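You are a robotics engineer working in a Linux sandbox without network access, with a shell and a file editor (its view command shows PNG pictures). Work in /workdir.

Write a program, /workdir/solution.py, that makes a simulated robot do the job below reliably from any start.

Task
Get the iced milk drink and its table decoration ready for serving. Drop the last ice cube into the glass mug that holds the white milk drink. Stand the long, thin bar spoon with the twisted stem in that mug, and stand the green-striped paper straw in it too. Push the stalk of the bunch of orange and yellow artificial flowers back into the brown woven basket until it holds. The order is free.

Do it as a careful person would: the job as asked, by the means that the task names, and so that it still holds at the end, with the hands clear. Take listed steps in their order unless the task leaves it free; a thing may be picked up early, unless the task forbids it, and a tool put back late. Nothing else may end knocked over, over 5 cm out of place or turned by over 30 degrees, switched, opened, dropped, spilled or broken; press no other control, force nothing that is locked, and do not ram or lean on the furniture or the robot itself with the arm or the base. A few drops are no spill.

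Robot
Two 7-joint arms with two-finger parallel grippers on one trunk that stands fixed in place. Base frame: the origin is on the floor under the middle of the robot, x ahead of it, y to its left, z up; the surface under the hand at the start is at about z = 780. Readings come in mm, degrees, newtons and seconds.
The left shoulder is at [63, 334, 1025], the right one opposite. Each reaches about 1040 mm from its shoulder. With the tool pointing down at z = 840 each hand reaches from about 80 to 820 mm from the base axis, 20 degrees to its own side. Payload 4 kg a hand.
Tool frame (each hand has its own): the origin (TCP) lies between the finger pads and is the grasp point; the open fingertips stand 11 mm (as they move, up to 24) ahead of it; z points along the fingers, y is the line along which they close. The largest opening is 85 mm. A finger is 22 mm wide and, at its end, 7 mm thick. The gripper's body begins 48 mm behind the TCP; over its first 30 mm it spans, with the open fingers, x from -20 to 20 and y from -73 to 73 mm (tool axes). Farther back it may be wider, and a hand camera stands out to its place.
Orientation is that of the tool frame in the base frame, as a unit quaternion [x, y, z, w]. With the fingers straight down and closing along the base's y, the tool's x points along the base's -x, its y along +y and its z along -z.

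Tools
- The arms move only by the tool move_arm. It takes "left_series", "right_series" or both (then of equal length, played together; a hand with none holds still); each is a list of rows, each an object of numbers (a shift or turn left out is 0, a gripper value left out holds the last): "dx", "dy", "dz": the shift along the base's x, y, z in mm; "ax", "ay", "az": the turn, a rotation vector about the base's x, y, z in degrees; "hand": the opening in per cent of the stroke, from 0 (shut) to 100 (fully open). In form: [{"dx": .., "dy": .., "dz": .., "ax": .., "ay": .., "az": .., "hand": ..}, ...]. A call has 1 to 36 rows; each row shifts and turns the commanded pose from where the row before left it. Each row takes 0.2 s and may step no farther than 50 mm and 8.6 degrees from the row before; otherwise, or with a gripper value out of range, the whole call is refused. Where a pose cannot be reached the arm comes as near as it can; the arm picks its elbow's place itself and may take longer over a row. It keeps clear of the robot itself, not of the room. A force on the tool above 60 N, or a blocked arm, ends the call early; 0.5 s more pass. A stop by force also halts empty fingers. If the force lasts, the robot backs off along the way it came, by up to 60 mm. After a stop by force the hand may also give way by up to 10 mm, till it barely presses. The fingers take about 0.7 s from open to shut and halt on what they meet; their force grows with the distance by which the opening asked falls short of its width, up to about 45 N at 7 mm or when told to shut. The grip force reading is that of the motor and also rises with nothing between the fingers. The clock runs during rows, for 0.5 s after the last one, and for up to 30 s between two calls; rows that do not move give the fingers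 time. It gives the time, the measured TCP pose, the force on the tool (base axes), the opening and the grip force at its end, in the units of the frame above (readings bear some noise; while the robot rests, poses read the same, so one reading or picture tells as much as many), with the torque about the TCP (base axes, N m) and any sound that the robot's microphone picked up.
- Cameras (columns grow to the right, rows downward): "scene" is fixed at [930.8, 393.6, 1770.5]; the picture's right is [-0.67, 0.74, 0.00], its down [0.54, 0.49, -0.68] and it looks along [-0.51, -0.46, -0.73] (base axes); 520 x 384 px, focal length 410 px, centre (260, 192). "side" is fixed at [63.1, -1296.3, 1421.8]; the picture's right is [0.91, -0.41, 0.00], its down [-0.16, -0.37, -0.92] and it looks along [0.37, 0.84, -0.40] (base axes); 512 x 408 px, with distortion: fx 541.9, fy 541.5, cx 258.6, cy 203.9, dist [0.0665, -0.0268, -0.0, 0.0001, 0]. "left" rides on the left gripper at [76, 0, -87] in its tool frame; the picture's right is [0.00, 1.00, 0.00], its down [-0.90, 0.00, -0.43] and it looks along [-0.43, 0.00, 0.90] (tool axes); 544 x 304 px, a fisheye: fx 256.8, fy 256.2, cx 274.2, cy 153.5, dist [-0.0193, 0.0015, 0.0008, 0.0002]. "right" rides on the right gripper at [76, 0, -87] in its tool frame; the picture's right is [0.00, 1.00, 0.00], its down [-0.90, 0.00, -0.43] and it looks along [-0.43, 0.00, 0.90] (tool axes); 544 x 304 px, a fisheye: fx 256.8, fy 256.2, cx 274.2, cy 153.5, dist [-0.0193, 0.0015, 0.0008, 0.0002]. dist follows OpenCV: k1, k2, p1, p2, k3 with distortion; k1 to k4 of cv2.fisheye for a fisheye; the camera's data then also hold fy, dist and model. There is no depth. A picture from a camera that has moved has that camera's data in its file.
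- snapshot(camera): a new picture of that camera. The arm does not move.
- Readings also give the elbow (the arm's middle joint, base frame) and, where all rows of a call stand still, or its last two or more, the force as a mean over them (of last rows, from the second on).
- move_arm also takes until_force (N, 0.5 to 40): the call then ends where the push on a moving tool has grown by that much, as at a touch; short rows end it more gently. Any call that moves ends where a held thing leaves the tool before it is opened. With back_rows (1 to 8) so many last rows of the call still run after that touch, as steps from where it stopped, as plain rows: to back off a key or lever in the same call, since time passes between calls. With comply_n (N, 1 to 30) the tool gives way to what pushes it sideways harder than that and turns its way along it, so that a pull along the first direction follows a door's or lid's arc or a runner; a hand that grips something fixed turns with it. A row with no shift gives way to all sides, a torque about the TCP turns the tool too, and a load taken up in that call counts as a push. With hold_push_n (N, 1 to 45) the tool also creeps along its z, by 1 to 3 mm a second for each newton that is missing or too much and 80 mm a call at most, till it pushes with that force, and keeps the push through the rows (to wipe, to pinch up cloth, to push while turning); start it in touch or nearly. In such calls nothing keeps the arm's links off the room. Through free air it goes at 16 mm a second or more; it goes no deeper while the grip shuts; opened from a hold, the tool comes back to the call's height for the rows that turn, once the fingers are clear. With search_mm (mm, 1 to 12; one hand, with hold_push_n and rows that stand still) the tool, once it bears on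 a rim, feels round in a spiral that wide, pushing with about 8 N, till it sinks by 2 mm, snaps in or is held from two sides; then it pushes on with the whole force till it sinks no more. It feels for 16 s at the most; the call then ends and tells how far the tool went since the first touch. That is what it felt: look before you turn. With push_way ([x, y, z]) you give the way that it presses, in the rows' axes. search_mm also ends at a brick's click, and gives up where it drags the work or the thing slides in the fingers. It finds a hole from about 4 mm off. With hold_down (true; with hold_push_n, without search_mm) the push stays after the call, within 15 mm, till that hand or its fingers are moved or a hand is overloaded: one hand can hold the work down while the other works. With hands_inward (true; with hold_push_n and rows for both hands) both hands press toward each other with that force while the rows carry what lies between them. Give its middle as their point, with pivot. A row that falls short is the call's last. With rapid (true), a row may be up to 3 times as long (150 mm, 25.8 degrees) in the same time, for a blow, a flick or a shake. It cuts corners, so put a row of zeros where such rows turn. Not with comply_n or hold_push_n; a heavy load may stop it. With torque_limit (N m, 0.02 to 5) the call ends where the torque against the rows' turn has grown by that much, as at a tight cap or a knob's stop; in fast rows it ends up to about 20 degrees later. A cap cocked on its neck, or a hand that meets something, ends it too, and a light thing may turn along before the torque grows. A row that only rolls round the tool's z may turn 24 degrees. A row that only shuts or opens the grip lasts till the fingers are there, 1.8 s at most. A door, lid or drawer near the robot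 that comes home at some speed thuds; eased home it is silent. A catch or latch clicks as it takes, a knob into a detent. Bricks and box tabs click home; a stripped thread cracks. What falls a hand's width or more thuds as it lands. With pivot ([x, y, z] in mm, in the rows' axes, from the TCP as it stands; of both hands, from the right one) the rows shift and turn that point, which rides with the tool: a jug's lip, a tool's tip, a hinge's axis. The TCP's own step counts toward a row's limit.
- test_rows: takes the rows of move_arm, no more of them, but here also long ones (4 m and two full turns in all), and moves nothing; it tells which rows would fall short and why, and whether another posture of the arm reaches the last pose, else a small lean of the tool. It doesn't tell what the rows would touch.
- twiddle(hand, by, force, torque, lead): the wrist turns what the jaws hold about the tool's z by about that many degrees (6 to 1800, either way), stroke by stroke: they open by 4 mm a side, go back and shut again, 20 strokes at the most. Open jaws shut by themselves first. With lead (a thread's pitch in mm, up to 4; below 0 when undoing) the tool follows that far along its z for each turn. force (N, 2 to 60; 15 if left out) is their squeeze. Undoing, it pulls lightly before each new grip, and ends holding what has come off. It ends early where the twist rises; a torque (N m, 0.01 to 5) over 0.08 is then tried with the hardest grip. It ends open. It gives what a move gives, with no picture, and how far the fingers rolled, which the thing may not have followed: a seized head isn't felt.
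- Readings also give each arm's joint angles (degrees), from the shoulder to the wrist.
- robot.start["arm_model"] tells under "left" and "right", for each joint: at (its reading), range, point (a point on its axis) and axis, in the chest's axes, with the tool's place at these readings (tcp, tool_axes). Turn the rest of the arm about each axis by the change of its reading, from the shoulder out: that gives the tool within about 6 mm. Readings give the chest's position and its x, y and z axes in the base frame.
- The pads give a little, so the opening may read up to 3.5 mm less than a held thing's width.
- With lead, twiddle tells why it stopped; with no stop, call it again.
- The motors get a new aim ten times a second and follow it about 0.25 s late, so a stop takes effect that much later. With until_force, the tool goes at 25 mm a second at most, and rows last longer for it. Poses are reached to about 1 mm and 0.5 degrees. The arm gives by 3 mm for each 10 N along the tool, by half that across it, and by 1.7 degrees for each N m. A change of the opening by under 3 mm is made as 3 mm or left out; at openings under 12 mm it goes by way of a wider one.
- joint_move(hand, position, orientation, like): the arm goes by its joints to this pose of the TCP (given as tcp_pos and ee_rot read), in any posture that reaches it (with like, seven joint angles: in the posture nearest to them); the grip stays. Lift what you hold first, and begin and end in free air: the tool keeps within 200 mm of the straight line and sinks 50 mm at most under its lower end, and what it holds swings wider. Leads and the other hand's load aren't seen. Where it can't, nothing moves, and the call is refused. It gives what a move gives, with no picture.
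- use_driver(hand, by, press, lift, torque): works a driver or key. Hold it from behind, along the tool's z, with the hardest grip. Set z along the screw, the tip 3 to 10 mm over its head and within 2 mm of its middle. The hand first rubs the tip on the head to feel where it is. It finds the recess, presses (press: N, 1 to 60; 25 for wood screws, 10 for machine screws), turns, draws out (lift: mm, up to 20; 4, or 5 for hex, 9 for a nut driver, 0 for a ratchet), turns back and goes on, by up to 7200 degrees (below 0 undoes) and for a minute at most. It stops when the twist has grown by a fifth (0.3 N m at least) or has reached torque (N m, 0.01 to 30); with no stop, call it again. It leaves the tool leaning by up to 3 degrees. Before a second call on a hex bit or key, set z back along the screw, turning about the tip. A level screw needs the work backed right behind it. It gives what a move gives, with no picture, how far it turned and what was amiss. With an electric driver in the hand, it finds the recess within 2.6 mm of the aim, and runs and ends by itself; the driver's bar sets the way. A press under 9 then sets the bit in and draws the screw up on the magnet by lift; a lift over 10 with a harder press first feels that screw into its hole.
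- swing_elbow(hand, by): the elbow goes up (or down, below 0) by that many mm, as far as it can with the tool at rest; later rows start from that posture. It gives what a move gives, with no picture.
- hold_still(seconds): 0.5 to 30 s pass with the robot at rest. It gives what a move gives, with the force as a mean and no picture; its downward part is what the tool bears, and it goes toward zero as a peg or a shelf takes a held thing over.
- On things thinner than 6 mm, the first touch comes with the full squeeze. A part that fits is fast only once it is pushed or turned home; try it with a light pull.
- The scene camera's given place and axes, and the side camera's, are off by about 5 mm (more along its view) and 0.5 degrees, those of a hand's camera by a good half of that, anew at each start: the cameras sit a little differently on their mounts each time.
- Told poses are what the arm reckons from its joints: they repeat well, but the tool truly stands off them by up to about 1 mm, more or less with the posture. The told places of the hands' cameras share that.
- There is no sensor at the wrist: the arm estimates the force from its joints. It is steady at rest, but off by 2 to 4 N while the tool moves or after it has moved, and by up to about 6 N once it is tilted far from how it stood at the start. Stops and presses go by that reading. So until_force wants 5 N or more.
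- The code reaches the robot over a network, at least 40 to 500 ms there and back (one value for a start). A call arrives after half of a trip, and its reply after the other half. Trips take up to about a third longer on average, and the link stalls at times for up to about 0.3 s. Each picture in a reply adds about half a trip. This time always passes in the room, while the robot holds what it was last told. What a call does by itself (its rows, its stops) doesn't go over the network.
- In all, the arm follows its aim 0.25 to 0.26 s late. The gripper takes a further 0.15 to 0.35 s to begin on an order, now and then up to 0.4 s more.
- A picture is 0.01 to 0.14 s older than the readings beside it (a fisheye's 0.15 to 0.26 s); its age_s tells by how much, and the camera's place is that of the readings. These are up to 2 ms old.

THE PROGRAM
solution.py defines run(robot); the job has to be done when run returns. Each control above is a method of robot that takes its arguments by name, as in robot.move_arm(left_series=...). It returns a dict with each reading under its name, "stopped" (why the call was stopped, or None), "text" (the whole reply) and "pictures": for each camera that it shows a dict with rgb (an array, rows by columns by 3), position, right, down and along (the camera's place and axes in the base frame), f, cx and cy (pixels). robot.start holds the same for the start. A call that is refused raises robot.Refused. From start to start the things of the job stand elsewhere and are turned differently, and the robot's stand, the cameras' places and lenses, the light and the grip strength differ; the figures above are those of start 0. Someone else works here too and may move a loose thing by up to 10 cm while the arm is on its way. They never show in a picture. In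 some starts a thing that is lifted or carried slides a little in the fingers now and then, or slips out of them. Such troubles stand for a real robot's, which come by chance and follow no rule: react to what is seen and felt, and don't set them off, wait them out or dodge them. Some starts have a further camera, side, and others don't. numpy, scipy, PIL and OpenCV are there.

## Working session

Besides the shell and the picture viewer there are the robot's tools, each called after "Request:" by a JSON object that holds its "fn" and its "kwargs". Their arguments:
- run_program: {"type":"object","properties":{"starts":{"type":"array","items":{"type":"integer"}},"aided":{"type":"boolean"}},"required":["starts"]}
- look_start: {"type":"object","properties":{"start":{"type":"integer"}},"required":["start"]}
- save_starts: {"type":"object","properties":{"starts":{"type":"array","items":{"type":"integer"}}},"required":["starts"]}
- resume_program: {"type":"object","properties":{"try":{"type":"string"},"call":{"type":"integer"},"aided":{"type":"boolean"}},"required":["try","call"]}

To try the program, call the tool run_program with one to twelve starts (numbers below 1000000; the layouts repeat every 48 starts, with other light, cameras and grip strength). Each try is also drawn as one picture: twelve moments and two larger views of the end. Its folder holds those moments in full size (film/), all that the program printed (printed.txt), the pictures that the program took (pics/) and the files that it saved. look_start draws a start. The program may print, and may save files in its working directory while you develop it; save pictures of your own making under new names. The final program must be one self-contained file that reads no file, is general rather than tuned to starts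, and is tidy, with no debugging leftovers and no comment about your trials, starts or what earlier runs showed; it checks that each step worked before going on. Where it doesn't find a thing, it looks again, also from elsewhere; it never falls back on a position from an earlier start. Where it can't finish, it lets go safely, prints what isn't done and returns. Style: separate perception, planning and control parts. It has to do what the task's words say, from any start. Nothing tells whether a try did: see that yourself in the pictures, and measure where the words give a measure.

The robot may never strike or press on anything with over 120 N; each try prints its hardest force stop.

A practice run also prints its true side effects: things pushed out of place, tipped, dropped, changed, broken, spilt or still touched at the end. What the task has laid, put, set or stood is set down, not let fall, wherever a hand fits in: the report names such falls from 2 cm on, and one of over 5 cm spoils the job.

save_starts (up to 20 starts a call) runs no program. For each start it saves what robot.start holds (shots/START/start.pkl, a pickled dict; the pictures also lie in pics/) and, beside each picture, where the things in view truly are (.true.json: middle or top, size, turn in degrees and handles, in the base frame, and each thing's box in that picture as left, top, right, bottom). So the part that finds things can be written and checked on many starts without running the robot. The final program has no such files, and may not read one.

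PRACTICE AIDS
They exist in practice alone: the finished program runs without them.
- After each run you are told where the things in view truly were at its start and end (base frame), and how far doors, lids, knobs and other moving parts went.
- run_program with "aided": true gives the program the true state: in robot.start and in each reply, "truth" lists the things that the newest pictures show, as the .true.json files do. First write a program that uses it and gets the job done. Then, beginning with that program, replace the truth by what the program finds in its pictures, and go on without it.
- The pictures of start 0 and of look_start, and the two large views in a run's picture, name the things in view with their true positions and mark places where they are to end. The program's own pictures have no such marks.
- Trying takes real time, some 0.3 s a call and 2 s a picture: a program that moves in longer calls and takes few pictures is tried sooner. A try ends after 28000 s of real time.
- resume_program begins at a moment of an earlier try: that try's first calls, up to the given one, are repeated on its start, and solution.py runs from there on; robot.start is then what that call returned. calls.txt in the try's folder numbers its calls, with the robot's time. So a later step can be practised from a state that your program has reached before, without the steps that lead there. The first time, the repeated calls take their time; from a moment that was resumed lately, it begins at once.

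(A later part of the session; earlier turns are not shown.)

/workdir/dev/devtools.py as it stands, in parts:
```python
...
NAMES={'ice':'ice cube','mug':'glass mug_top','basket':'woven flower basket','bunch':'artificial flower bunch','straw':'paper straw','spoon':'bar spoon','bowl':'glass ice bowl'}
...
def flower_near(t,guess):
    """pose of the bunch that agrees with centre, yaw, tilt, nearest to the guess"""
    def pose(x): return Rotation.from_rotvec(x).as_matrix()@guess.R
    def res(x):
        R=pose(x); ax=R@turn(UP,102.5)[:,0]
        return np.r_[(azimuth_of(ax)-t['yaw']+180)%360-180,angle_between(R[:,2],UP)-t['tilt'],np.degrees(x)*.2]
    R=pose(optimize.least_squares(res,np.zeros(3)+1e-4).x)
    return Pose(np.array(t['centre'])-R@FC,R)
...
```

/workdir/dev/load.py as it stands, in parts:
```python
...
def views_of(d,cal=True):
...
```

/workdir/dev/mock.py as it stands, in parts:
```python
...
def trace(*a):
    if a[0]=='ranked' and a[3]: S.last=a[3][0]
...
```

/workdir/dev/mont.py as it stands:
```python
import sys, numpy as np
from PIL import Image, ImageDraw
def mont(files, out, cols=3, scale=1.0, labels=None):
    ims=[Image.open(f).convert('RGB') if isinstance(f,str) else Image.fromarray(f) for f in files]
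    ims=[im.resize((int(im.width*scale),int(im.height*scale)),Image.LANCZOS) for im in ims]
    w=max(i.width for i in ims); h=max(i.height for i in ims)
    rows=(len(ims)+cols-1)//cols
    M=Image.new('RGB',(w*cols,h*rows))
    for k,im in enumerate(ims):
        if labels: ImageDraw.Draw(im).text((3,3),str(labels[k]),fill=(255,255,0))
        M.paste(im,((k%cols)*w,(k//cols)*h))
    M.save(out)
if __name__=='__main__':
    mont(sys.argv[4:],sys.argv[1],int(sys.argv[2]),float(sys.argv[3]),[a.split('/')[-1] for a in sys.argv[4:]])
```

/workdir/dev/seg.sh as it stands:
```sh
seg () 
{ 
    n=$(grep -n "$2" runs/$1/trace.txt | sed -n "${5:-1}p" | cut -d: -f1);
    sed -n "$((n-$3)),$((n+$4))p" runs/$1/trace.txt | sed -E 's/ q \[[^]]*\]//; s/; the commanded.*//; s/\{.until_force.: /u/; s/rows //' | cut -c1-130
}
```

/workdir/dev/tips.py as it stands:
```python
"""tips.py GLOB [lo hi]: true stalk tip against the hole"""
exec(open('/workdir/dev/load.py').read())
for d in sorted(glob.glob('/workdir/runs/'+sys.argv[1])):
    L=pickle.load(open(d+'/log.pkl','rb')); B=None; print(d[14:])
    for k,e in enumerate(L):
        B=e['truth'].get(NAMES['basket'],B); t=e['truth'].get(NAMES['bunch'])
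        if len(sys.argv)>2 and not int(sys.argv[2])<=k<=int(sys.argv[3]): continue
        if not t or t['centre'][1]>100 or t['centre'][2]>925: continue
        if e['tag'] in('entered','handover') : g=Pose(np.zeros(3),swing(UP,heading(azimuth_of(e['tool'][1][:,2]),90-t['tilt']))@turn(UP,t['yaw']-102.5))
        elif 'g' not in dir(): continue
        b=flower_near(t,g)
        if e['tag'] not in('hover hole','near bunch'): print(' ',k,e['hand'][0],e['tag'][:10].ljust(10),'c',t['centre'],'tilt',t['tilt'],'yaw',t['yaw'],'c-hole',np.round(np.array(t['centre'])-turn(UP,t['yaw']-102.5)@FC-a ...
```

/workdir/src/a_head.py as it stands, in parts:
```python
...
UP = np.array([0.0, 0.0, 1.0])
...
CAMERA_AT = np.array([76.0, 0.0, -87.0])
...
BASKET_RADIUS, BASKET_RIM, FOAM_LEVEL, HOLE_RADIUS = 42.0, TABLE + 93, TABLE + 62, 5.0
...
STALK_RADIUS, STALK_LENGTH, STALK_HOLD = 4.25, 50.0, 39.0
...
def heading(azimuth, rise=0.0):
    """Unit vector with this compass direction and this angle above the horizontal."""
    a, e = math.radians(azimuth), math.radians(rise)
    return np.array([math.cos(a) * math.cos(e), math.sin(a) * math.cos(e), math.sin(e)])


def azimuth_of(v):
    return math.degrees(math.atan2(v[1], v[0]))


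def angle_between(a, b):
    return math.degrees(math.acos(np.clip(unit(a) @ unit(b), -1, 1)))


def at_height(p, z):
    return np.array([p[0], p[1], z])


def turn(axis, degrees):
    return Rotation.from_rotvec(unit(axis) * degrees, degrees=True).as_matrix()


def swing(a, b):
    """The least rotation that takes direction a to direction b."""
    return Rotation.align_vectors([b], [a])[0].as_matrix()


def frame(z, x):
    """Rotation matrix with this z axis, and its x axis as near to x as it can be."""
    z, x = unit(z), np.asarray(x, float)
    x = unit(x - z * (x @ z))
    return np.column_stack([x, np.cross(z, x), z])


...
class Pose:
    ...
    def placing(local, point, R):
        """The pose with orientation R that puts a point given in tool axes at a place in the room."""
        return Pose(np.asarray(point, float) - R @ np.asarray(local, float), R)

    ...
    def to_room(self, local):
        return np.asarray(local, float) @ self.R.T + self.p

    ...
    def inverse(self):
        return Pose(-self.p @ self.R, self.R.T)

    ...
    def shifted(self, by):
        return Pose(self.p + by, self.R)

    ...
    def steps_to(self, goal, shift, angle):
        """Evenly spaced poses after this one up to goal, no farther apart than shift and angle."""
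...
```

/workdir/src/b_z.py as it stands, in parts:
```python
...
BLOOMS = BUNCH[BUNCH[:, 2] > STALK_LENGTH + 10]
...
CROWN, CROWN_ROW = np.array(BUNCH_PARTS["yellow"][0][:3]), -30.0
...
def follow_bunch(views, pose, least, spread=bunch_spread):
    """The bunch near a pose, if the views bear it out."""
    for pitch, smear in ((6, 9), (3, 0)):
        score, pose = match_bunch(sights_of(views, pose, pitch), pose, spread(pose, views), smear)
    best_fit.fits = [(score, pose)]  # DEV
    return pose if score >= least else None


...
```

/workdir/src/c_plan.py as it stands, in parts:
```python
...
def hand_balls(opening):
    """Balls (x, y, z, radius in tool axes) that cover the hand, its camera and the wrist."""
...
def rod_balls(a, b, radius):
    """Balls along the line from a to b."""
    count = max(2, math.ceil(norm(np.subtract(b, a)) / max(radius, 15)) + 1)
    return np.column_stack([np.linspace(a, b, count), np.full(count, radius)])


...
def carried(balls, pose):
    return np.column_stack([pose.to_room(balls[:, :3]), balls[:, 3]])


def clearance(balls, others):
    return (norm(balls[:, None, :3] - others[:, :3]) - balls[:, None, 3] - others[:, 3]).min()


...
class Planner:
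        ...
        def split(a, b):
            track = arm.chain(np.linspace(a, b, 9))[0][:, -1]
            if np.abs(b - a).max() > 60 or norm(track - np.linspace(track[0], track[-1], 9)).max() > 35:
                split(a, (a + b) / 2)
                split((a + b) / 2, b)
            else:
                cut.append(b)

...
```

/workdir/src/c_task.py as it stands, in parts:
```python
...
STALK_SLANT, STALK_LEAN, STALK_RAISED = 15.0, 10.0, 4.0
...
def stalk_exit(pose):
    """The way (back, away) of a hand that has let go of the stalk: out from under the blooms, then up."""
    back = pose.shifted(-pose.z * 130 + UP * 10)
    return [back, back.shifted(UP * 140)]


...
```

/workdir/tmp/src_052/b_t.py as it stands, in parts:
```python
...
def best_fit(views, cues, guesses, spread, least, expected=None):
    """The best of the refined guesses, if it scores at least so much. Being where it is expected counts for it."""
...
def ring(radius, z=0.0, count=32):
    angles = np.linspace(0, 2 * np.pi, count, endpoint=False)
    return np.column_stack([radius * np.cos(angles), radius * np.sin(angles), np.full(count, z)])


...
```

```bash
cd /workdir; cat > dev/evtilt.py <<'E'
"""evtilt.py GLOB: the standing bunch as fitted from the presser's views, against the truth"""
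exec(open('/workdir/dev/load.py').read())
for d in sorted(glob.glob('/workdir/runs/'+sys.argv[1])):
    L=pickle.load(open(d+'/log.pkl','rb')); B=None
    for k,e in enumerate(L):
        B=e['truth'].get(NAMES['basket'],B); t=e['truth'].get(NAMES['bunch'])
        if e['tag']=='handover': g=Pose(np.zeros(3),swing(UP,heading(azimuth_of(e['tool'][1][:,2]),90-t['tilt']))@turn(UP,t['yaw']-102.5)) if t else None
        if e['hand']=='right' and e['tag'] in('hover bunch','near bunch') and t and g and t['centre'][2]>870:
            f=[x for x in e.get('found',[]) if x[0]=='bunch' and x[2]]
            if not f: continue
            est=Pose(*f[0][2]); b=flower_near(t,g); hole=at_height(B['centre'],FOAM_LEVEL)
            print(d[14:],k,e['tag'][:5],'tilt true',t['tilt'],'est %.0f'%angle_between(est.z,UP),'between %.0f'%angle_between(est.z,b.z),'tip-hole est',np.round(est.p-hole),'true',np.round(b.p-hole),'crown err',np.round(est.to_room(CROWN)-b.to_room(CROWN)))
E
python3 dev/evtilt.py '05[123]*'
```

```text
051_start100 27 hover tilt true 5 est 9 between 4 tip-hole est [-3.  7. -5.] true [ 0.  1. -6.] crown err [ 3. -4.  1.]
051_start100 28 near  tilt true 5 est 11 between 6 tip-hole est [-4. 10. -5.] true [ 0.  1. -6.] crown err [ 4. -5.  0.]
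051_start100 30 hover tilt true 5 est 8 between 3 tip-hole est [-2.  4. -5.] true [ 1.  1. -6.] crown err [ 2. -2.  1.]
051_start100 31 near  tilt true 5 est 11 between 6 tip-hole est [-3.  8. -5.] true [ 1.  1. -6.] crown err [ 3. -4.  1.]
051_start102 27 hover tilt true 6 est 9 between 3 tip-hole est [-4.  3. -5.] true [-0.  0. -6.] crown err [ 1. -2.  1.]
051_start102 28 near  tilt true 6 est 11 between 5 tip-hole est [-3.  9. -5.] true [-0.  0. -6.] crown err [ 2. -4.  0.]
051_start104 36 hover tilt true 5 est 10 between 5 tip-hole est [-5. 11. -5.] true [ 0.  1. -5.] crown err [ 1. -1.  0.]
051_start104 37 near  tilt true 5 est 15 between 10 tip-hole est [-10.  19.  -5.] true [ 0.  2. -4.] crown err [ 3. -5. -2.]
051_start105 27 hover tilt true 4 est 9 between 5 tip-hole est [-6.  7. -5.] true [-1.  1. -8.] crown err [-0. -5.  2.]
051_start105 28 near  tilt true 4 est 10 between 6 tip-hole est [-8.  8. -5.] true [-0.  1. -8.] crown err [-0. -6.  2.]
051_start105 30 hover tilt true 3 est 8 between 5 tip-hole est [-7.  8. -5.] true [-1.  1. -7.] crown err [-1. -4.  2.]
051_start105 31 near  tilt true 3 est 8 between 5 tip-hole est [-7.  9. -5.] true [-1.  1. -7.] crown err [-1. -5.  1.]
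051_start105 33 hover tilt true 5 est 9 between 4 tip-hole est [-9.  5. -5.] true [-1.  2. -7.] crown err [-1. -3.  2.]
051_start105 34 near  tilt true 5 est 9 between 4 tip-hole est [-7.  6. -5.] true [-1.  1. -7.] crown err [-0. -4.  2.]
051_start105 51 hover tilt true 8 est 10 between 2 tip-hole est [-6.  3. -6.] true [-1.  2. -8.] crown err [-1. -3.  2.]
051_start105 52 near  tilt true 8 est 12 between 4 tip-hole est [-8.  4. -6.] true [-1.  1. -9.] crown err [ 1. -4.  2.]
051_start105 54 hover tilt true 6 est 9 between 3 tip-hole est [-7.  3. -6.] true [-1.  1. -8.] crown err [-1. -4.  2.]
051_start105 55 near  tilt true 6 est 10 between 4 tip-hole est [-9.  4. -6.] true [-1.  1. -8.] crown err [ 1. -4.  2.]
051_start105 57 hover tilt true 5 est 9 between 4 tip-hole est [-8.  6. -6.] true [-0.  1. -8.] crown err [-1. -3.  3.]
051_start105 58 near  tilt true 5 est 10 between 5 tip-hole est [-9.  5. -6.] true [-1.  1. -8.] crown err [ 1. -4.  3.]
051_start106 27 hover tilt true 11 est 12 between 2 tip-hole est [-4.  2. -5.] true [-1.  2. -5.] crown err [2. 0. 0.]
051_start106 28 near  tilt true 11 est 15 between 4 tip-hole est [-6.  8. -5.] true [-0.  2. -5.] crown err [ 2. -2. -1.]
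051_start106 30 hover tilt true 11 est 12 between 1 tip-hole est [-2.  2. -5.] true [ 0.  1. -5.] crown err [ 1. -0. -0.]
051_start106 31 near  tilt true 11 est 17 between 6 tip-hole est [-3. 12. -5.] true [ 0.  1. -5.] crown err [ 2. -3. -2.]
051_start106 33 hover tilt true 11 est 13 between 2 tip-hole est [-2.  4. -5.] true [-0.  1. -5.] crown err [ 1. -1. -0.]
051_start106 34 near  tilt true 11 est 14 between 4 tip-hole est [-3.  6. -5.] true [-0.  1. -5.] crown err [ 2. -2. -1.]
051_start107 27 hover tilt true 6 est 13 between 7 tip-hole est [-2. 11. -5.] true [ 0.  1. -5.] crown err [ 3. -6. -1.]
051_start107 28 near  tilt true 6 est 16 between 10 tip-hole est [-4. 16. -5.] true [ 0.  1. -5.] crown err [ 5. -8. -2.]
051_start107 30 hover tilt true 6 est 11 between 5 tip-hole est [-2.  6. -5.] true [ 1.  1. -4.] crown err [ 4. -5. -1.]
051_start107 31 near  tilt true 6 est 14 between 8 tip-hole est [-2. 12. -5.] true [ 1.  1. -5.] crown err [ 4. -7. -1.]
051_start107 33 hover tilt true 6 est 12 between 6 tip-hole est [-1.  8. -5.] true [ 1.  1. -5.] crown err [ 3. -6. -1.]
051_start107 34 near  tilt true 6 est 15 between 9 tip-hole est [-3. 14. -5.] true [ 1.  2. -5.] crown err [ 4. -8. -2.]
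051_start107 49 hover tilt true 6 est 11 between 5 tip-hole est [-2.  6. -5.] true [-1.  0. -6.] crown err [ 3. -6. -0.]
051_start107 50 near  tilt true 6 est 13 between 7 tip-hole est [-4.  9. -5.] true [-1.  0. -6.] crown err [ 4. -7. -1.]
051_start107 52 hover tilt true 5 est 11 between 6 tip-hole est [-2.  7. -5.] true [-1. -0. -6.] crown err [ 4. -6. -0.]
051_start107 53 near  tilt true 5 est 13 between 8 tip-hole est [-4. 10. -5.] true [-1. -0. -6.] crown err [ 4. -7. -0.]
051_start107 55 hover tilt true 5 est 11 between 6 tip-hole est [-3.  7. -5.] true [-1. -0. -6.] crown err [ 4. -6. -0.]
051_start107 56 near  tilt true 5 est 13 between 8 tip-hole est [-6. 10. -5.] true [-1. -0. -6.] crown err [ 4. -7. -0.]
051_start107 71 hover tilt true 6 est 12 between 6 tip-hole est [-1.  7. -5.] true [ 0.  1. -6.] crown err [ 3. -7.  0.]
051_start107 72 near  tilt true 6 est 13 between 7 tip-hole est [-4.  9. -5.] true [ 0.  1. -6.] crown err [ 4. -8.  0.]
051_start107 74 hover tilt true 6 est 10 between 4 tip-hole est [-3.  2. -5.] true [ 0.  1. -6.] crown err [ 2. -6.  1.]
051_start107 75 near  tilt true 6 est 12 between 6 tip-hole est [-3.  7. -5.] true [ 0.  1. -6.] crown err [ 3. -7.  1.]
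051_start107 77 hover tilt true 5 est 10 between 5 tip-hole est [-3.  4. -5.] true [-0.  0. -7.] crown err [ 3. -7.  1.]
051_start107 91 hover tilt true 7 est 11 between 4 tip-hole est [-1.  4. -6.] true [-0.  1. -5.] crown err [ 3. -5. -1.]
051_start107 92 near  tilt true 7 est 13 between 6 tip-hole est [-4.  7. -6.] true [-0.  1. -5.] crown err [ 3. -6. -1.]
051_start107 94 hover tilt true 7 est 10 between 3 tip-hole est [-1.  4. -6.] true [-0.  1. -5.] crown err [ 2. -5. -1.]
051_start107 95 near  tilt true 7 est 12 between 5 tip-hole est [-3.  8. -6.] true [-0.  1. -5.] crown err [ 3. -6. -1.]
051_start107 97 hover tilt true 7 est 12 between 5 tip-hole est [-2.  6. -6.] true [-1.  1. -5.] crown err [ 4. -6. -1.]
051_start107 98 near  tilt true 7 est 14 between 7 tip-hole est [-4. 10. -6.] true [-1.  1. -5.] crown err [ 4. -6. -1.]
051_start107 113 hover tilt true 7 est 11 between 4 tip-hole est [-3.  4. -5.] true [-0.  1. -6.] crown err [ 4. -5.  1.]
051_start107 114 near  tilt true 7 est 13 between 6 tip-hole est [-4.  7. -5.] true [-0.  1. -6.] crown err [ 4. -6.  0.]
051_start107 116 hover tilt true 7 est 12 between 5 tip-hole est [-3.  5. -5.] true [-0.  1. -6.] crown err [ 4. -5.  1.]
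051_start107 117 near  tilt true 7 est 13 between 6 tip-hole est [-4.  9. -5.] true [-0.  1. -6.] crown err [ 4. -6.  0.]
051_start107 119 hover tilt true 6 est 11 between 5 tip-hole est [-3.  4. -5.] true [ 1.  0. -7.] crown err [ 3. -6.  1.]
051_start107 120 near  tilt true 6 est 14 between 8 tip-hole est [-5. 11. -5.] true [ 1.  0. -6.] crown err [ 4. -8. -1.]
051_start107 135 hover tilt true 6 est 10 between 4 tip-hole est [-2.  4. -6.] true [-0.  0. -7.] crown err [ 3. -5.  1.]
051_start107 136 near  tilt true 6 est 13 between 8 tip-hole est [-4. 10. -6.] true [-0.  0. -7.] crown err [ 5. -7. -0.]
051_start107 138 hover tilt true 6 est 11 between 5 tip-hole est [-2.  6. -6.] true [-0.  0. -7.] crown err [ 3. -6.  0.]
051_start107 139 near  tilt true 6 est 13 between 7 tip-hole est [-4.  9. -6.] true [-0.  0. -7.] crown err [ 4. -7.  0.]
051_start107 141 hover tilt true 6 est 10 between 5 tip-hole est [-2.  4. -6.] true [-0.  0. -7.] crown err [ 3. -6.  1.]
051_start107 142 near  tilt true 6 est 13 between 7 tip-hole est [-4.  9. -6.] true [-0.  0. -7.] crown err [ 4. -7. -0.]
051_start107 157 hover tilt true 7 est 11 between 4 tip-hole est [-3.  5. -5.] true [-1.  1. -6.] crown err [ 4. -5.  1.]
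051_start107 158 near  tilt true 7 est 13 between 6 tip-hole est [-5.  9. -5.] true [-1.  1. -6.] crown err [ 4. -6.  0.]
051_start107 160 hover tilt true 7 est 11 between 4 tip-hole est [-2.  5. -5.] true [-1.  1. -6.] crown err [ 3. -5.  1.]
051_start107 161 near  tilt true 7 est 12 between 6 tip-hole est [-4.  7. -5.] true [-1.  1. -6.] crown err [ 4. -6.  0.]
051_start107 163 hover tilt true 7 est 11 between 4 tip-hole est [-3.  4. -5.] true [-1.  1. -6.] crown err [ 4. -5.  1.]
051_start107 164 near  tilt true 7 est 14 between 7 tip-hole est [-5. 10. -5.] true [-1.  1. -6.] crown err [ 4. -7. -0.]
051_start108 29 hover tilt true 5 est 7 between 2 tip-hole est [-1.  5. -5.] true [-1.  1. -6.] crown err [ 0. -1.  0.]
051_start108 30 near  tilt true 5 est 9 between 4 tip-hole est [-2.  8. -5.] true [-1.  1. -6.] crown err [ 0. -2.  0.]
051_start143 29 hover tilt true 9 est 12 between 3 tip-hole est [-3.  5. -5.] true [-0.  0. -6.] crown err [ 1. -3.  0.]
051_start143 30 near  tilt true 9 est 12 between 4 tip-hole est [-6.  4. -5.] true [-0.  0. -6.] crown err [ 2. -2.  1.]
052_start106 27 hover tilt true 5 est 10 between 5 tip-hole est [-6.  5. -5.] true [ 1. -1. -6.] crown err [ 2. -1.  1.]
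052_start106 28 near  tilt true 5 est 12 between 7 tip-hole est [-7.  9. -5.] true [ 1. -1. -6.] crown err [ 3. -3.  1.]
052_start107 27 hover tilt true 6 est 11 between 5 tip-hole est [-4.  7. -6.] true [-1. -0. -5.] crown err [ 4. -4. -1.]
052_start107 28 near  tilt true 6 est 14 between 8 tip-hole est [-2. 13. -6.] true [-1. -0. -5.] crown err [ 4. -7. -2.]
052_start107 34 hover tilt true 0 est 7 between 7 tip-hole est [ -6.   8. -36.] true [ -1.   0. -39.] crown err [ 3. -7.  4.]
052_start107 35 near  tilt true 0 est 9 between 8 tip-hole est [ -9.   9. -36.] true [ -1.   0. -39.] crown err [ 5. -7.  4.]
053_start104 37 hover tilt true 7 est 10 between 3 tip-hole est [-4.  5. -6.] true [ 1.  1. -7.] crown err [ 1. -1.  1.]
053_start104 38 near  tilt true 7 est 16 between 9 tip-hole est [-10.  14.  -6.] true [ 1.  1. -7.] crown err [ 2. -4. -0.]
053_start104 55 hover tilt true 8 est 12 between 4 tip-hole est [-4.  8. -5.] true [-0.  1. -8.] crown err [ 1. -2.  2.]
053_start104 56 near  tilt true 8 est 17 between 9 tip-hole est [-12.  16.  -5.] true [-0.  1. -8.] crown err [ 3. -4.  0.]
053_start105 29 hover tilt true 7 est 11 between 4 tip-hole est [-9.  5. -4.] true [-0.  2. -8.] crown err [-1. -4.  4.]
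053_start105 30 near  tilt true 7 est 12 between 5 tip-hole est [-7.  7. -4.] true [-0.  2. -8.] crown err [-0. -5.  4.]
053_start105 36 hover tilt true 0 est 3 between 2 tip-hole est [ -7.   3. -37.] true [ -1.  -0. -39.] crown err [-2. -2.  3.]
053_start105 37 near  tilt true 0 est 3 between 3 tip-hole est [ -7.   2. -37.] true [ -1.  -0. -39.] crown err [-1. -2.  3.]
053_start113 51 hover tilt true 4 est 9 between 5 tip-hole est [-4.  7. -6.] true [ 0. -1. -5.] crown err [ 2. -3. -0.]
053_start113 52 near  tilt true 4 est 11 between 7 tip-hole est [-4. 11. -6.] true [ 0. -1. -5.] crown err [ 3. -4. -1.]
053_start114 29 hover tilt true 4 est 6 between 2 tip-hole est [-3.  2. -6.] true [ 0.  0. -7.] crown err [ 1. -1.  2.]
053_start114 30 near  tilt true 4 est 5 between 1 tip-hole est [-2.  2. -6.] true [ 0.  0. -7.] crown err [ 0. -1.  2.]
053_start115 29 hover tilt true 6 est 11 between 5 tip-hole est [-4. 11. -5.] true [-1.  2. -5.] crown err [ 0. -2. -0.]
053_start115 30 near  tilt true 6 est 18 between 12 tip-hole est [-10.  24.  -5.] true [-1.  2. -5.] crown err [ 2. -5. -2.]
053_start115 47 hover tilt true 6 est 9 between 3 tip-hole est [-1.  6. -5.] true [ 1. -1. -3.] crown err [ 1. -2. -3.]
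053_start115 48 near  tilt true 6 est 13 between 7 tip-hole est [-4. 12. -5.] true [ 1.  0. -3.] crown err [ 1. -4. -5.]
053_start116 39 hover tilt true 8 est 12 between 4 tip-hole est [-3.  8. -6.] true [ 1.  1. -5.] crown err [ 2. -2. -1.]
053_start116 40 near  tilt true 8 est 14 between 6 tip-hole est [-5. 11. -6.] true [ 1.  1. -5.] crown err [ 3. -3. -2.]
053_start117 27 hover tilt true 7 est 10 between 4 tip-hole est [-7.  3. -5.] true [-1.  1. -5.] crown err [ 2. -2. -0.]
053_start117 28 near  tilt true 7 est 12 between 5 tip-hole est [-3.  8. -5.] true [-1.  1. -5.] crown err [ 1. -5. -1.]
053_start118 27 hover tilt true 5 est 8 between 3 tip-hole est [-2.  4. -6.] true [ 0.  0. -6.] crown err [ 2. -4.  0.]
053_start118 28 near  tilt true 5 est 12 between 7 tip-hole est [-4.  9. -6.] true [ 0.  0. -7.] crown err [ 3. -6.  1.]
053_start118 34 hover tilt true 0 est 5 between 5 tip-hole est [ -7.   7. -36.] true [ -0.   1. -39.] crown err [ 2. -1.  5.]
053_start118 35 near  tilt true 0 est 6 between 6 tip-hole est [ -5.  11. -36.] true [ -0.   1. -39.] crown err [ 1. -4.  5.]
053_start120 27 hover tilt true 6 est 9 between 4 tip-hole est [-2.  7. -5.] true [-1.  0. -5.] crown err [ 1. -2.  0.]
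053_start120 28 near  tilt true 6 est 10 between 4 tip-hole est [-3.  7. -5.] true [-1.  0. -5.] crown err [ 1. -2.  0.]
053_start131 27 hover tilt true 5 est 7 between 3 tip-hole est [-1.  8. -5.] true [-2.  1. -5.] crown err [-1. -0. -0.]
053_start131 28 near  tilt true 5 est 8 between 3 tip-hole est [-2.  8. -5.] true [-2.  1. -5.] crown err [-1. -0.  0.]
```

```bash
cd /workdir; cat > dev/evtilt2.py <<'E'
"""evtilt2.py GLOB: refit of the standing bunch with other spreads"""
exec(open('/workdir/dev/load.py').read())
out={}
for d in sorted(glob.glob('/workdir/runs/'+sys.argv[1])):
    L=pickle.load(open(d+'/log.pkl','rb')); V=views_of(d); B=None; g=None; n=0
    for k,e in enumerate(L):
        B=e['truth'].get(NAMES['basket'],B); t=e['truth'].get(NAMES['bunch'])
        if e['tag']=='handover': g=Pose(np.zeros(3),swing(UP,heading(azimuth_of(e['tool'][1][:,2]),90-t['tilt']))@turn(UP,t['yaw']-102.5)) if t else None
        f=[x for x in e.get('found',[]) if x[0]=='bunch' and x[2]]
        if not(f and t and g and t['centre'][2]>870): continue
        b=flower_near(t,g); est=Pose(*f[0][2])
        if e['tag']=='inspect':
            loc=b.inverse()*est
            print(d[14:],k,'two views: tip',np.round(loc.p),'crown',np.round(loc.to_room(CROWN)-CROWN),'rot',np.round(Rotation.from_matrix(loc.R).as_rotvec(degrees=True)))
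        elif e['hand']=='right' and e['tag'] in('hover bunch','near bunch') and n<4:
            n+=1; s=''
            for nm,sp in (('free',[4,4,4,4,4,4]),('fix',[.02,.02,.02,4,4,4]),('fixz',[.02,.02,3,4,4,4])):
                p=follow_bunch([V[k]],b,0,lambda *_:np.diag(sp)); loc=b.inverse()*p
                r=np.r_[best_fit.fits[0][0]*100,loc.p,loc.to_room(CROWN)-CROWN,Rotation.from_matrix(loc.R).as_rotvec(degrees=True)]
                out.setdefault((e['tag'],nm),[]).append(r)
for k,v in out.items(): print(k,len(v),'\n mean',np.round(np.mean(v,0),1),'\n sd  ',np.round(np.std(v,0),1))
E
time python3 dev/evtilt2.py '05[123]*'
```

```text
051_start100 36 two views: tip [ 6. -5.  2.] crown [-1.  3.  3.] rot [-3. -3.  0.]
051_start102 33 two views: tip [ 5. -5.  2.] crown [-0.  1.  3.] rot [-2. -2.  0.]
051_start104 42 two views: tip [  6. -10.   3.] crown [-1.  2.  3.] rot [-5. -3. -0.]
051_start108 35 two views: tip [ 1. -9.  3.] crown [-1.  2.  3.] rot [-4. -1.  0.]
051_start143 35 two views: tip [10. -4.  3.] crown [-0.  1.  4.] rot [-2. -4. -0.]
052_start106 33 two views: tip [ 6. -8.  3.] crown [1. 1. 4.] rot [-3. -2.  1.]
052_start107 33 two views: tip [ 3. -3.  3.] crown [-3.  5.  4.] rot [-3. -2. -0.]
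052_start107 39 two views: tip [ 3. -5.  3.] crown [-2.  5.  4.] rot [-4. -2.  0.]
053_start105 35 two views: tip [ 3. -5.  2.] crown [2. 1. 3.] rot [-2. -0.  1.]
053_start105 41 two views: tip [ 3. -4.  1.] crown [3. 1. 2.] rot [-2.  0.  0.]
053_start113 57 two views: tip [  2. -10.   3.] crown [-1.  3.  4.] rot [-5. -1.  0.]
053_start114 35 two views: tip [ 3. -5.  1.] crown [0. 3. 2.] rot [-3. -1.  1.]
053_start117 33 two views: tip [ 1. -7.  2.] crown [0. 2. 2.] rot [-4. -0.  1.]
053_start118 33 two views: tip [ 5. -2.  3.] crown [-1.  2.  4.] rot [-2. -2.  0.]
053_start118 39 two views: tip [ 6. -4.  3.] crown [-1.  1.  4.] rot [-2. -3.  0.]
053_start120 33 two views: tip [ 5. -6.  2.] crown [-0.  2.  3.] rot [-3. -2.  0.]
053_start131 33 two views: tip [ 2. -9.  1.] crown [1. 0. 1.] rot [-4. -1.  1.]
('hover bunch', 'free') 29 
 mean [85.4  6.8 -5.3  5.  -1.3  2.6  5.9 -3.2 -3.3  0.2] 
 sd   [2.5 1.8 3.9 1.7 1.9 2.1 1.8 2.2 1.1 0.6]
('hover bunch', 'fix') 29 
 mean [85.8  0.  -0.   0.  -0.4  0.8  0.1 -0.4 -0.2 -0.1] 
 sd   [2.2 0.  0.  0.  1.6 1.4 0.2 0.6 0.7 0.3]
('hover bunch', 'fixz') 29 
 mean [86.1  0.3 -0.2  3.6  0.2  1.3  3.7 -0.6 -0.  -0.2] 
 sd   [2.3 0.2 0.2 1.5 1.6 1.6 1.6 0.7 0.7 0.3]
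('near bunch', 'free') 29 
 mean [84.   6.7 -6.2  3.6 -1.8  3.3  4.5 -3.9 -3.5  0.1] 
 sd   [3.2 2.8 3.5 1.4 2.2 2.2 1.6 2.1 1.8 0.5]
('near bunch', 'fix') 29 
 mean [84.8  0.  -0.   0.  -0.3  1.2  0.1 -0.5 -0.1 -0.1] 
 sd   [2.8 0.  0.  0.  1.8 1.4 0.3 0.6 0.7 0.3]
('near bunch', 'fixz') 29 
 mean [85.   0.2 -0.2  3.  -0.1  1.7  3.1 -0.8 -0.1 -0.2] 
 sd   [2.9 0.2 0.2 1.2 1.8 1.7 1.4 0.7 0.8 0.3]
real	0m56.708s
user	0m56.101s
sys	0m0.715s
```

```bash
cd /workdir; cat > tmp/x.py <<'E'
exec(open('/workdir/dev/load.py').read())
balls=hand_balls(22)
fing=np.vstack([[x,s*14,z,4] for x in(-7,0,7) for s in(1,-1) for z in(18,10,0,-10)]+[balls[balls[:,2]<-20]])
rim=np.column_stack([ring(42,31+5.5-3,60),np.full(60,3)])
for around in range(-180,180,10):
    out=heading(around)
    R = frame(-turn(np.cross(out, UP), STALK_SLANT) @ out, UP)
    grip = Pose.placing([0, 0, 19], UP * STALK_HOLD, R)
    hand = clearance(carried(balls, grip), BLOOMS)
    sight = clearance(rod_balls(grip.to_room(CAMERA_AT), out * 10, 0), BLOOMS)
    lean=Pose(np.zeros(3),swing(UP,heading(around+180,86)))
    g=lean*grip; B=carried(BLOOMS,lean)
    def along(ps): 
        S=[s for a,b in zip(ps,ps[1:]) for s in a.steps_to(b,5,5)]
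        return round(min(clearance(carried(fing,s),B) for s in S)),round(min(clearance(carried(fing,s),rim) for s in S))
    a=g.shifted(-g.z*45+UP*3); b=a.shifted(out*85)
    print(around,'hand %.0f sight %.0f cost %.0f'%(hand,sight,12*max(0,5-hand)+20*np.clip(10-sight,0,5)),'old',along([g]+stalk_exit(g)),'new',along([g,a,b,b.shifted(UP*180)]))
E
python3 tmp/x.py
```

```text
-180 hand -5 sight -7 cost 214 old (-1, 2) new (-2, 2)
-170 hand -1 sight -4 cost 167 old (-1, 2) new (-1, 2)
-160 hand 0 sight -3 cost 157 old (-1, 2) new (-1, 2)
-150 hand 2 sight 2 cost 133 old (2, 2) new (2, 2)
-140 hand 6 sight 10 cost 1 old (6, 2) new (6, 2)
-130 hand 8 sight 16 cost 0 old (8, 2) new (8, 2)
-120 hand 8 sight 13 cost 0 old (9, 2) new (9, 2)
-110 hand 7 sight 7 cost 57 old (8, 2) new (8, 2)
-100 hand 7 sight 5 cost 97 old (8, 2) new (8, 2)
-90 hand 7 sight 9 cost 18 old (7, 2) new (7, 2)
-80 hand 7 sight 15 cost 0 old (7, 2) new (7, 2)
-70 hand 6 sight 15 cost 0 old (7, 2) new (7, 2)
-60 hand 6 sight 11 cost 0 old (7, 2) new (7, 2)
-50 hand 6 sight 11 cost 0 old (6, 2) new (6, 2)
-40 hand 3 sight 8 cost 72 old (4, 2) new (4, 2)
-30 hand -2 sight -2 cost 180 old (-1, 2) new (-1, 2)
-20 hand -7 sight -2 cost 245 old (-6, 2) new (-6, 2)
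-10 hand -9 sight -4 cost 268 old (-10, 2) new (-9, 2)
0 hand -21 sight 4 cost 408 old (-19, 2) new (-19, 2)
10 hand -26 sight 3 cost 470 old (-24, 2) new (-24, 2)
20 hand -21 sight 0 cost 414 old (-21, 2) new (-21, 2)
30 hand -17 sight -2 cost 365 old (-15, 2) new (-15, 2)
40 hand -8 sight 1 cost 261 old (-7, 2) new (-7, 2)
50 hand -9 sight 7 cost 227 old (-10, 2) new (-9, 2)
60 hand -17 sight -0 cost 362 old (-14, 2) new (-14, 2)
70 hand -23 sight -4 cost 430 old (-19, 2) new (-20, 2)
80 hand -20 sight 2 cost 403 old (-17, 2) new (-18, 2)
90 hand -12 sight -2 cost 299 old (-11, 2) new (-11, 2)
100 hand -6 sight -9 cost 227 old (-6, 2) new (-6, 2)
110 hand -6 sight -4 cost 233 old (-4, 2) new (-4, 2)
120 hand -6 sight -9 cost 231 old (-3, 2) new (-3, 2)
130 hand -5 sight -8 cost 222 old (-2, 2) new (-2, 2)
140 hand -4 sight -1 cost 205 old (-5, 2) new (-5, 2)
150 hand -5 sight -1 cost 216 old (-5, 2) new (-5, 2)
160 hand -5 sight -8 cost 216 old (-3, 2) new (-3, 2)
170 hand -6 sight -12 cost 231 old (-3, 2) new (-3, 2)
```

```bash
cd /workdir; source dev/seg.sh; seg 053_start115 "slid to" 16 12 2;  python3 dev/tips.py 053_start115
```

```text
    FOUND bunch [ 631. -221.  937.] err [-0.6  2.1 -1.8] scores 0.86
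[434.0] right 1 p [628.2, -266.6, 1098.1] F [0.0, 0.8, 0.2] w 45.8 0.1
[438.0] right 7 u12} p [638.7, -253.9, 1037.8] F [0.3, 0.0, 1.8] w 45.8 0.1
    view 48 right near bunch
    FOUND bunch [ 630. -221.  937.] err [-1.5  2.9 -1.8] scores 0.80
[440.8] right 1 p [641.3, -259.6, 1034.3] F [-0.1, 1.7, -0.2] w 45.8 0.2
[443.7] right 11 u12} p [652.3, -243.0, 993.7] F [-0.9, -3.4, 7.4] w 46.5 1.2
    view 49 right at bunch
[446.6] right 1 p [652.4, -241.5, 996.4] F [-2.6, 0.1, 11.3] w 19.2 43.4
    view 50 right shut crown
[449.3] left 1 p [633.4, -205.9, 884.1] F [-0.2, 7.8, -3.6] w 22.4 0.1
[450.3] left 9 p [632.8, -174.9, 897.6] F [0.0, 3.2, 1.4] w 22.4 0.4 stopped in row 3 (right hand): the held thing left the tool
[452.4] left 7 p [631.4, -83.3, 937.8] F [0.3, 3.8, 0.7] w 22.4 0.1
    view 51 left backed
[456.9] right 8 p [644.1, -207.1, 992.2] F [-1.5, 1.2, 1.3] w 0.0 35.3
[460.1] right 9 u8} p [644.2, -207.2, 947.2] F [0.3, 1.3, 0.0] w 0.0 34.6
    slid to -10.6
    pressed to -10.6 False 0.0
[460.9] right 1 p [644.4, -207.4, 948.7] F [0.2, 1.1, -0.4] w 0.0 34.8
[462.4] right 1 p [644.4, -207.3, 948.6] F [0.2, 1.1, -0.4] w 36.0 0.2
[464.6] right 7 p [628.6, -215.7, 1006.0] F [0.4, 0.3, -1.9] w 36.0 0.0
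[467.7] right 8 p [627.7, -215.6, 1085.0] F [1.1, 1.0, -1.2] w 36.0 0.0
[470.3] left 10 p [631.2, -83.9, 1077.4] F [-0.1, 4.3, 0.6] w 22.4 0.0
    ranked left 4 [(3, 20), (3, 20), (3, 21), (0, 21)]
[472.7] hop left p [577.7, 234.2, 1054.3] F [1.6, 2.8, 0.2] w 22.4 0.0
[474.2] hop left p [481.5, 396.5, 1094.5] F [1.6, 0.7, 1.0] w 22.4 0.0
[475.9] hop left p [330.0, 500.0, 1149.8] F [0.7, 0.0, 1.6] w 22.4 0.2
[477.3] right 1 p [627.9, -215.6, 1085.1] F [-0.1, 1.4, 0.4] w 85.0 0.1
    ranked right 96 [(75, 10), (75, 10), (26, 10), (38, 12)]
053_start115
  25 l entered    c [620.0, -246.0, 913.0] tilt 15 yaw -115.0 c-hole [ -1. -17.  -4.] tip [-1.  2. -1.] basket [636.0, -227.0, 826.0] 0 *
  27 l entered    c [620.0, -240.0, 906.0] tilt 12 yaw -114.0 c-hole [ -1. -14. -11.] tip [-1.  2. -9.] basket [636.0, -224.0, 826.0] 0 *
  28 l handover   c [620.0, -232.0, 911.0] tilt 6 yaw -114.0 c-hole [-1. -6. -6.] tip [-1.  2. -5.] basket [636.0, -224.0, 826.0] 0 *
  29 r hover bunc c [620.0, -232.0, 911.0] tilt 6 yaw -113.0 c-hole [-1. -6. -6.] tip [-1.  2. -5.] basket [636.0, -224.0, 826.0] 0 *
  31 r at bunch   c [620.0, -232.0, 910.0] tilt 6 yaw -110.0 c-hole [-2. -6. -7.] tip [-2.  2. -6.] basket [637.0, -223.0, 826.0] 0 *
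  32 r shut crown c [621.0, -232.0, 909.0] tilt 5 yaw -109.0 c-hole [-1. -6. -8.] tip [-1.  1. -7.] basket [637.0, -223.0, 826.0] 0 *
  33 l backed     c [621.0, -233.0, 904.0] tilt 5 yaw -109.0 c-hole [ -1.  -7. -13.] tip [ -1.  -0. -12.] basket [637.0, -223.0, 826.0] 0 *
  45 l entered    c [636.0, -223.0, 912.0] tilt 12 yaw 145.0 c-hole [  1. -15.  -5.] tip [ 1.  1. -7.] basket [634.0, -224.0, 826.0] 0 *
  46 l handover   c [636.0, -216.0, 915.0] tilt 6 yaw 145.0 c-hole [ 1. -9. -2.] tip [ 1. -1. -3.] basket [634.0, -223.0, 826.0] 0 *
  47 r hover bunc c [636.0, -216.0, 915.0] tilt 6 yaw 145.0 c-hole [ 1. -9. -2.] tip [ 1. -1. -3.] basket [634.0, -223.0, 826.0] 0 *
  49 r at bunch   c [636.0, -214.0, 912.0] tilt 6 yaw 145.0 c-hole [ 0. -7. -5.] tip [-0.  1. -6.] basket [635.0, -223.0, 826.0] 0 *
  50 r shut crown c [638.0, -215.0, 911.0] tilt 7 yaw 143.0 c-hole [ 1. -8. -6.] tip [ 2.  1. -7.] basket [635.0, -222.0, 826.0] 0 *
  51 l backed     c [635.0, -200.0, 913.0] tilt 34 yaw 168.0 c-hole [ 23. -33.  -4.] tip [ 5.  7. -0.] basket [617.0, -182.0, 826.0] 0 *
  52 r inspect    c [657.0, -302.0, 851.0] tilt 154 yaw -70.0 c-hole [  53. -115.  -66.] tip [  4. -95.  67.] basket [614.0, -175.0, 826.0] 0 *
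  53 r inspect    c [657.0, -302.0, 851.0] tilt 154 yaw -70.0 c-hole [  53. -115.  -66.] tip [  4. -95.  67.] basket [614.0, -175.0, 826.0] 0 *
  54 r hover spoo c [657.0, -302.0, 851.0] tilt 154 yaw -70.0 c-hole [  53. -115.  -66.] tip [  4. -95.  67.] basket [614.0, -175.0, 826.0] 0 *
  55 r near spoon c [657.0, -302.0, 851.0] tilt 154 yaw -70.0 c-hole [  53. -115.  -66.] tip [  4. -95.  67.] basket [614.0, -175.0, 826.0] 0 *
  56 r at spoon   c [657.0, -302.0, 851.0] tilt 154 yaw -70.0 c-hole [  53. -115.  -66.] tip [  4. -95.  67.] basket [614.0, -175.0, 826.0] 0 *
  57 r shut spoon c [657.0, -302.0, 851.0] tilt 154 yaw -70.0 c-hole [  53. -115.  -66.] tip [  4. -95.  67.] basket [614.0, -175.0, 826.0] 0 *
  58 r up spoon   c [657.0, -302.0, 851.0] tilt 154 yaw -70.0 c-hole [  53. -115.  -66.] tip [  4. -95.  67.] basket [614.0, -175.0, 826.0] 0 *
  60 l mouth spoo c [657.0, -302.0, 851.0] tilt 154 yaw -70.0 c-hole [  53. -115.  -66.] tip [  4. -95.  67.] basket [614.0, -175.0, 826.0] 0 *
  61 l bottom spo c [657.0, -302.0, 851.0] tilt 154 yaw -70.0 c-hole [  53. -115.  -66.] tip [  4. -95.  67.] basket [614.0, -175.0, 826.0] 0 *
  62 l released s c [657.0, -302.0, 851.0] tilt 154 yaw -70.0 c-hole [  53. -115.  -66.] tip [  4. -95.  67.] basket [614.0, -175.0, 826.0] 0 *
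  63 l left spoon c [657.0, -302.0, 851.0] tilt 154 yaw -70.0 c-hole [  53. -115.  -66.] tip [  4. -95.  67.] basket [614.0, -175.0, 826.0] 0 *
  64 r inspect    c [657.0, -302.0, 851.0] tilt 154 yaw -70.0 c-hole [  53. -115.  -66.] tip [  4. -95.  67.] basket [614.0, -175.0, 826.0] 0 *
  65 r inspect    c [657.0, -302.0, 851.0] tilt 154 yaw -70.0 c-hole [  53. -115.  -66.] tip [  4. -95.  67.] basket [614.0, -175.0, 826.0] 0 *
  66 r hover stra c [657.0, -302.0, 851.0] tilt 154 yaw -70.0 c-hole [  53. -115.  -66.] tip [  4. -95.  67.] basket [614.0, -175.0, 826.0] 0 *
  67 r near straw c [657.0, -302.0, 851.0] tilt 154 yaw -70.0 c-hole [  53. -115.  -66.] tip [  4. -95.  67.] basket [614.0, -175.0, 826.0] 0 *
  68 r at straw   c [657.0, -302.0, 851.0] tilt 154 yaw -70.0 c-hole [  53. -115.  -66.] tip [  4. -95.  67.] basket [614.0, -175.0, 826.0] 0 *
  69 r shut straw c [657.0, -302.0, 851.0] tilt 154 yaw -70.0 c-hole [  53. -115.  -66.] tip [  4. -95.  67.] basket [614.0, -175.0, 826.0] 0 *
  70 r up straw   c [657.0, -302.0, 851.0] tilt 154 yaw -70.0 c-hole [  53. -115.  -66.] tip [  4. -95.  67.] basket [614.0, -175.0, 826.0] 0 *
  72 l mouth stra c [657.0, -302.0, 851.0] tilt 154 yaw -70.0 c-hole [  53. -115.  -66.] tip [  4. -95.  67.] basket [614.0, -175.0, 826.0] 0 *
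  73 l bottom str c [657.0, -302.0, 851.0] tilt 154 yaw -70.0 c-hole [  53. -115.  -66.] tip [  4. -95.  67.] basket [614.0, -175.0, 826.0] 0 *
  74 l released s c [657.0, -302.0, 851.0] tilt 154 yaw -70.0 c-hole [  53. -115.  -66.] tip [  4. -95.  67.] basket [614.0, -175.0, 826.0] 0 *
  75 l left straw c [657.0, -302.0, 851.0] tilt 154 yaw -70.0 c-hole [  53. -115.  -66.] tip [  4. -95.  67.] basket [614.0, -175.0, 826.0] 0 *
  76 r inspect    c [657.0, -302.0, 851.0] tilt 154 yaw -70.0 c-hole [  53. -115.  -66.] tip [  4. -95.  67.] basket [614.0, -175.0, 826.0] 0 *
```

```bash
cd /workdir; for d in runs/04[6-9]* runs/05*; do python3 - $d <<'E'
import sys,re
d=sys.argv[1]
try: T=open(d+'/trace.txt').read().split('\n')
except: sys.exit()
last=''; out=[]
for l in T:
    m=re.match(r'\s+view \d+ (\w+) (.*)',l)
    if m: last=m.group(2)
    if 'left the tool' in l: out.append('SLIP@'+last+' z'+re.search(r'p \[.*?, .*?, (\d+)',l).group(1))
    if 'TROUBLE' in l and ('slipped' in l or 'turn' in l): out.append(l.strip()[8:40])
print(d[5:],out)
E
done
```

```text
046_start13 ['SLIP@shut ice z924']
046_start2 []
047_start100 ['SLIP@at crown z990']
047_start101 []
047_start102 ['SLIP@shut bunch z877']
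047_start103 []
047_start104 []
047_start105 []
047_start106 ['SLIP@recover z880']
047_start107 []
047_start108 []
047_start109 []
047_start110 ['SLIP@at crown z988']
047_start111 []
049_start100 ['SLIP@backed z996']
049_start101 []
049_start103 ['SLIP@at bunch z1006', 'SLIP@at bunch z975']
050_start100 ['SLIP@at bunch z990']
050_start101 ['SLIP@at bunch z995']
050_start102 ['SLIP@shut spoon z882', 'the spoon has slipped out of the']
050_start103 []
050_start110 []
050_start143 ['SLIP@inspect z1047']
051_start100 []
051_start102 []
051_start106 ['SLIP@at bunch z876']
051_start107 []
051_start108 []
051_start143 []
052_start106 []
052_start107 []
053_start104 ['the bunch has turned between the', 'the bunch has turned between the', 'the bunch has turned between the', 'the bunch has turned between the', 'the bunch has turned between the']
053_start105 ['SLIP@shut crown z881']
053_start113 ['the bunch has turned between the', 'SLIP@shut bunch z880', 'the bunch has slipped out of the', 'SLIP@backed z967']
053_start114 ['SLIP@at bunch z991']
053_start115 ['SLIP@shut crown z897']
053_start116 ['the bunch has turned between the']
053_start117 ['SLIP@shut spoon z854', 'the spoon has slipped out of the']
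053_start118 []
053_start120 ['SLIP@backed z976']
053_start131 []Traceback (most recent call last):
  File "<stdin>", line 9, in <module>
AttributeError: 'NoneType' object has no attribute 'group'
Traceback (most recent call last):
  File "<stdin>", line 9, in <module>
AttributeError: 'NoneType' object has no attribute 'group'
Traceback (most recent call last):
  File "<stdin>", line 9, in <module>
AttributeError: 'NoneType' object has no attribute 'group'
```

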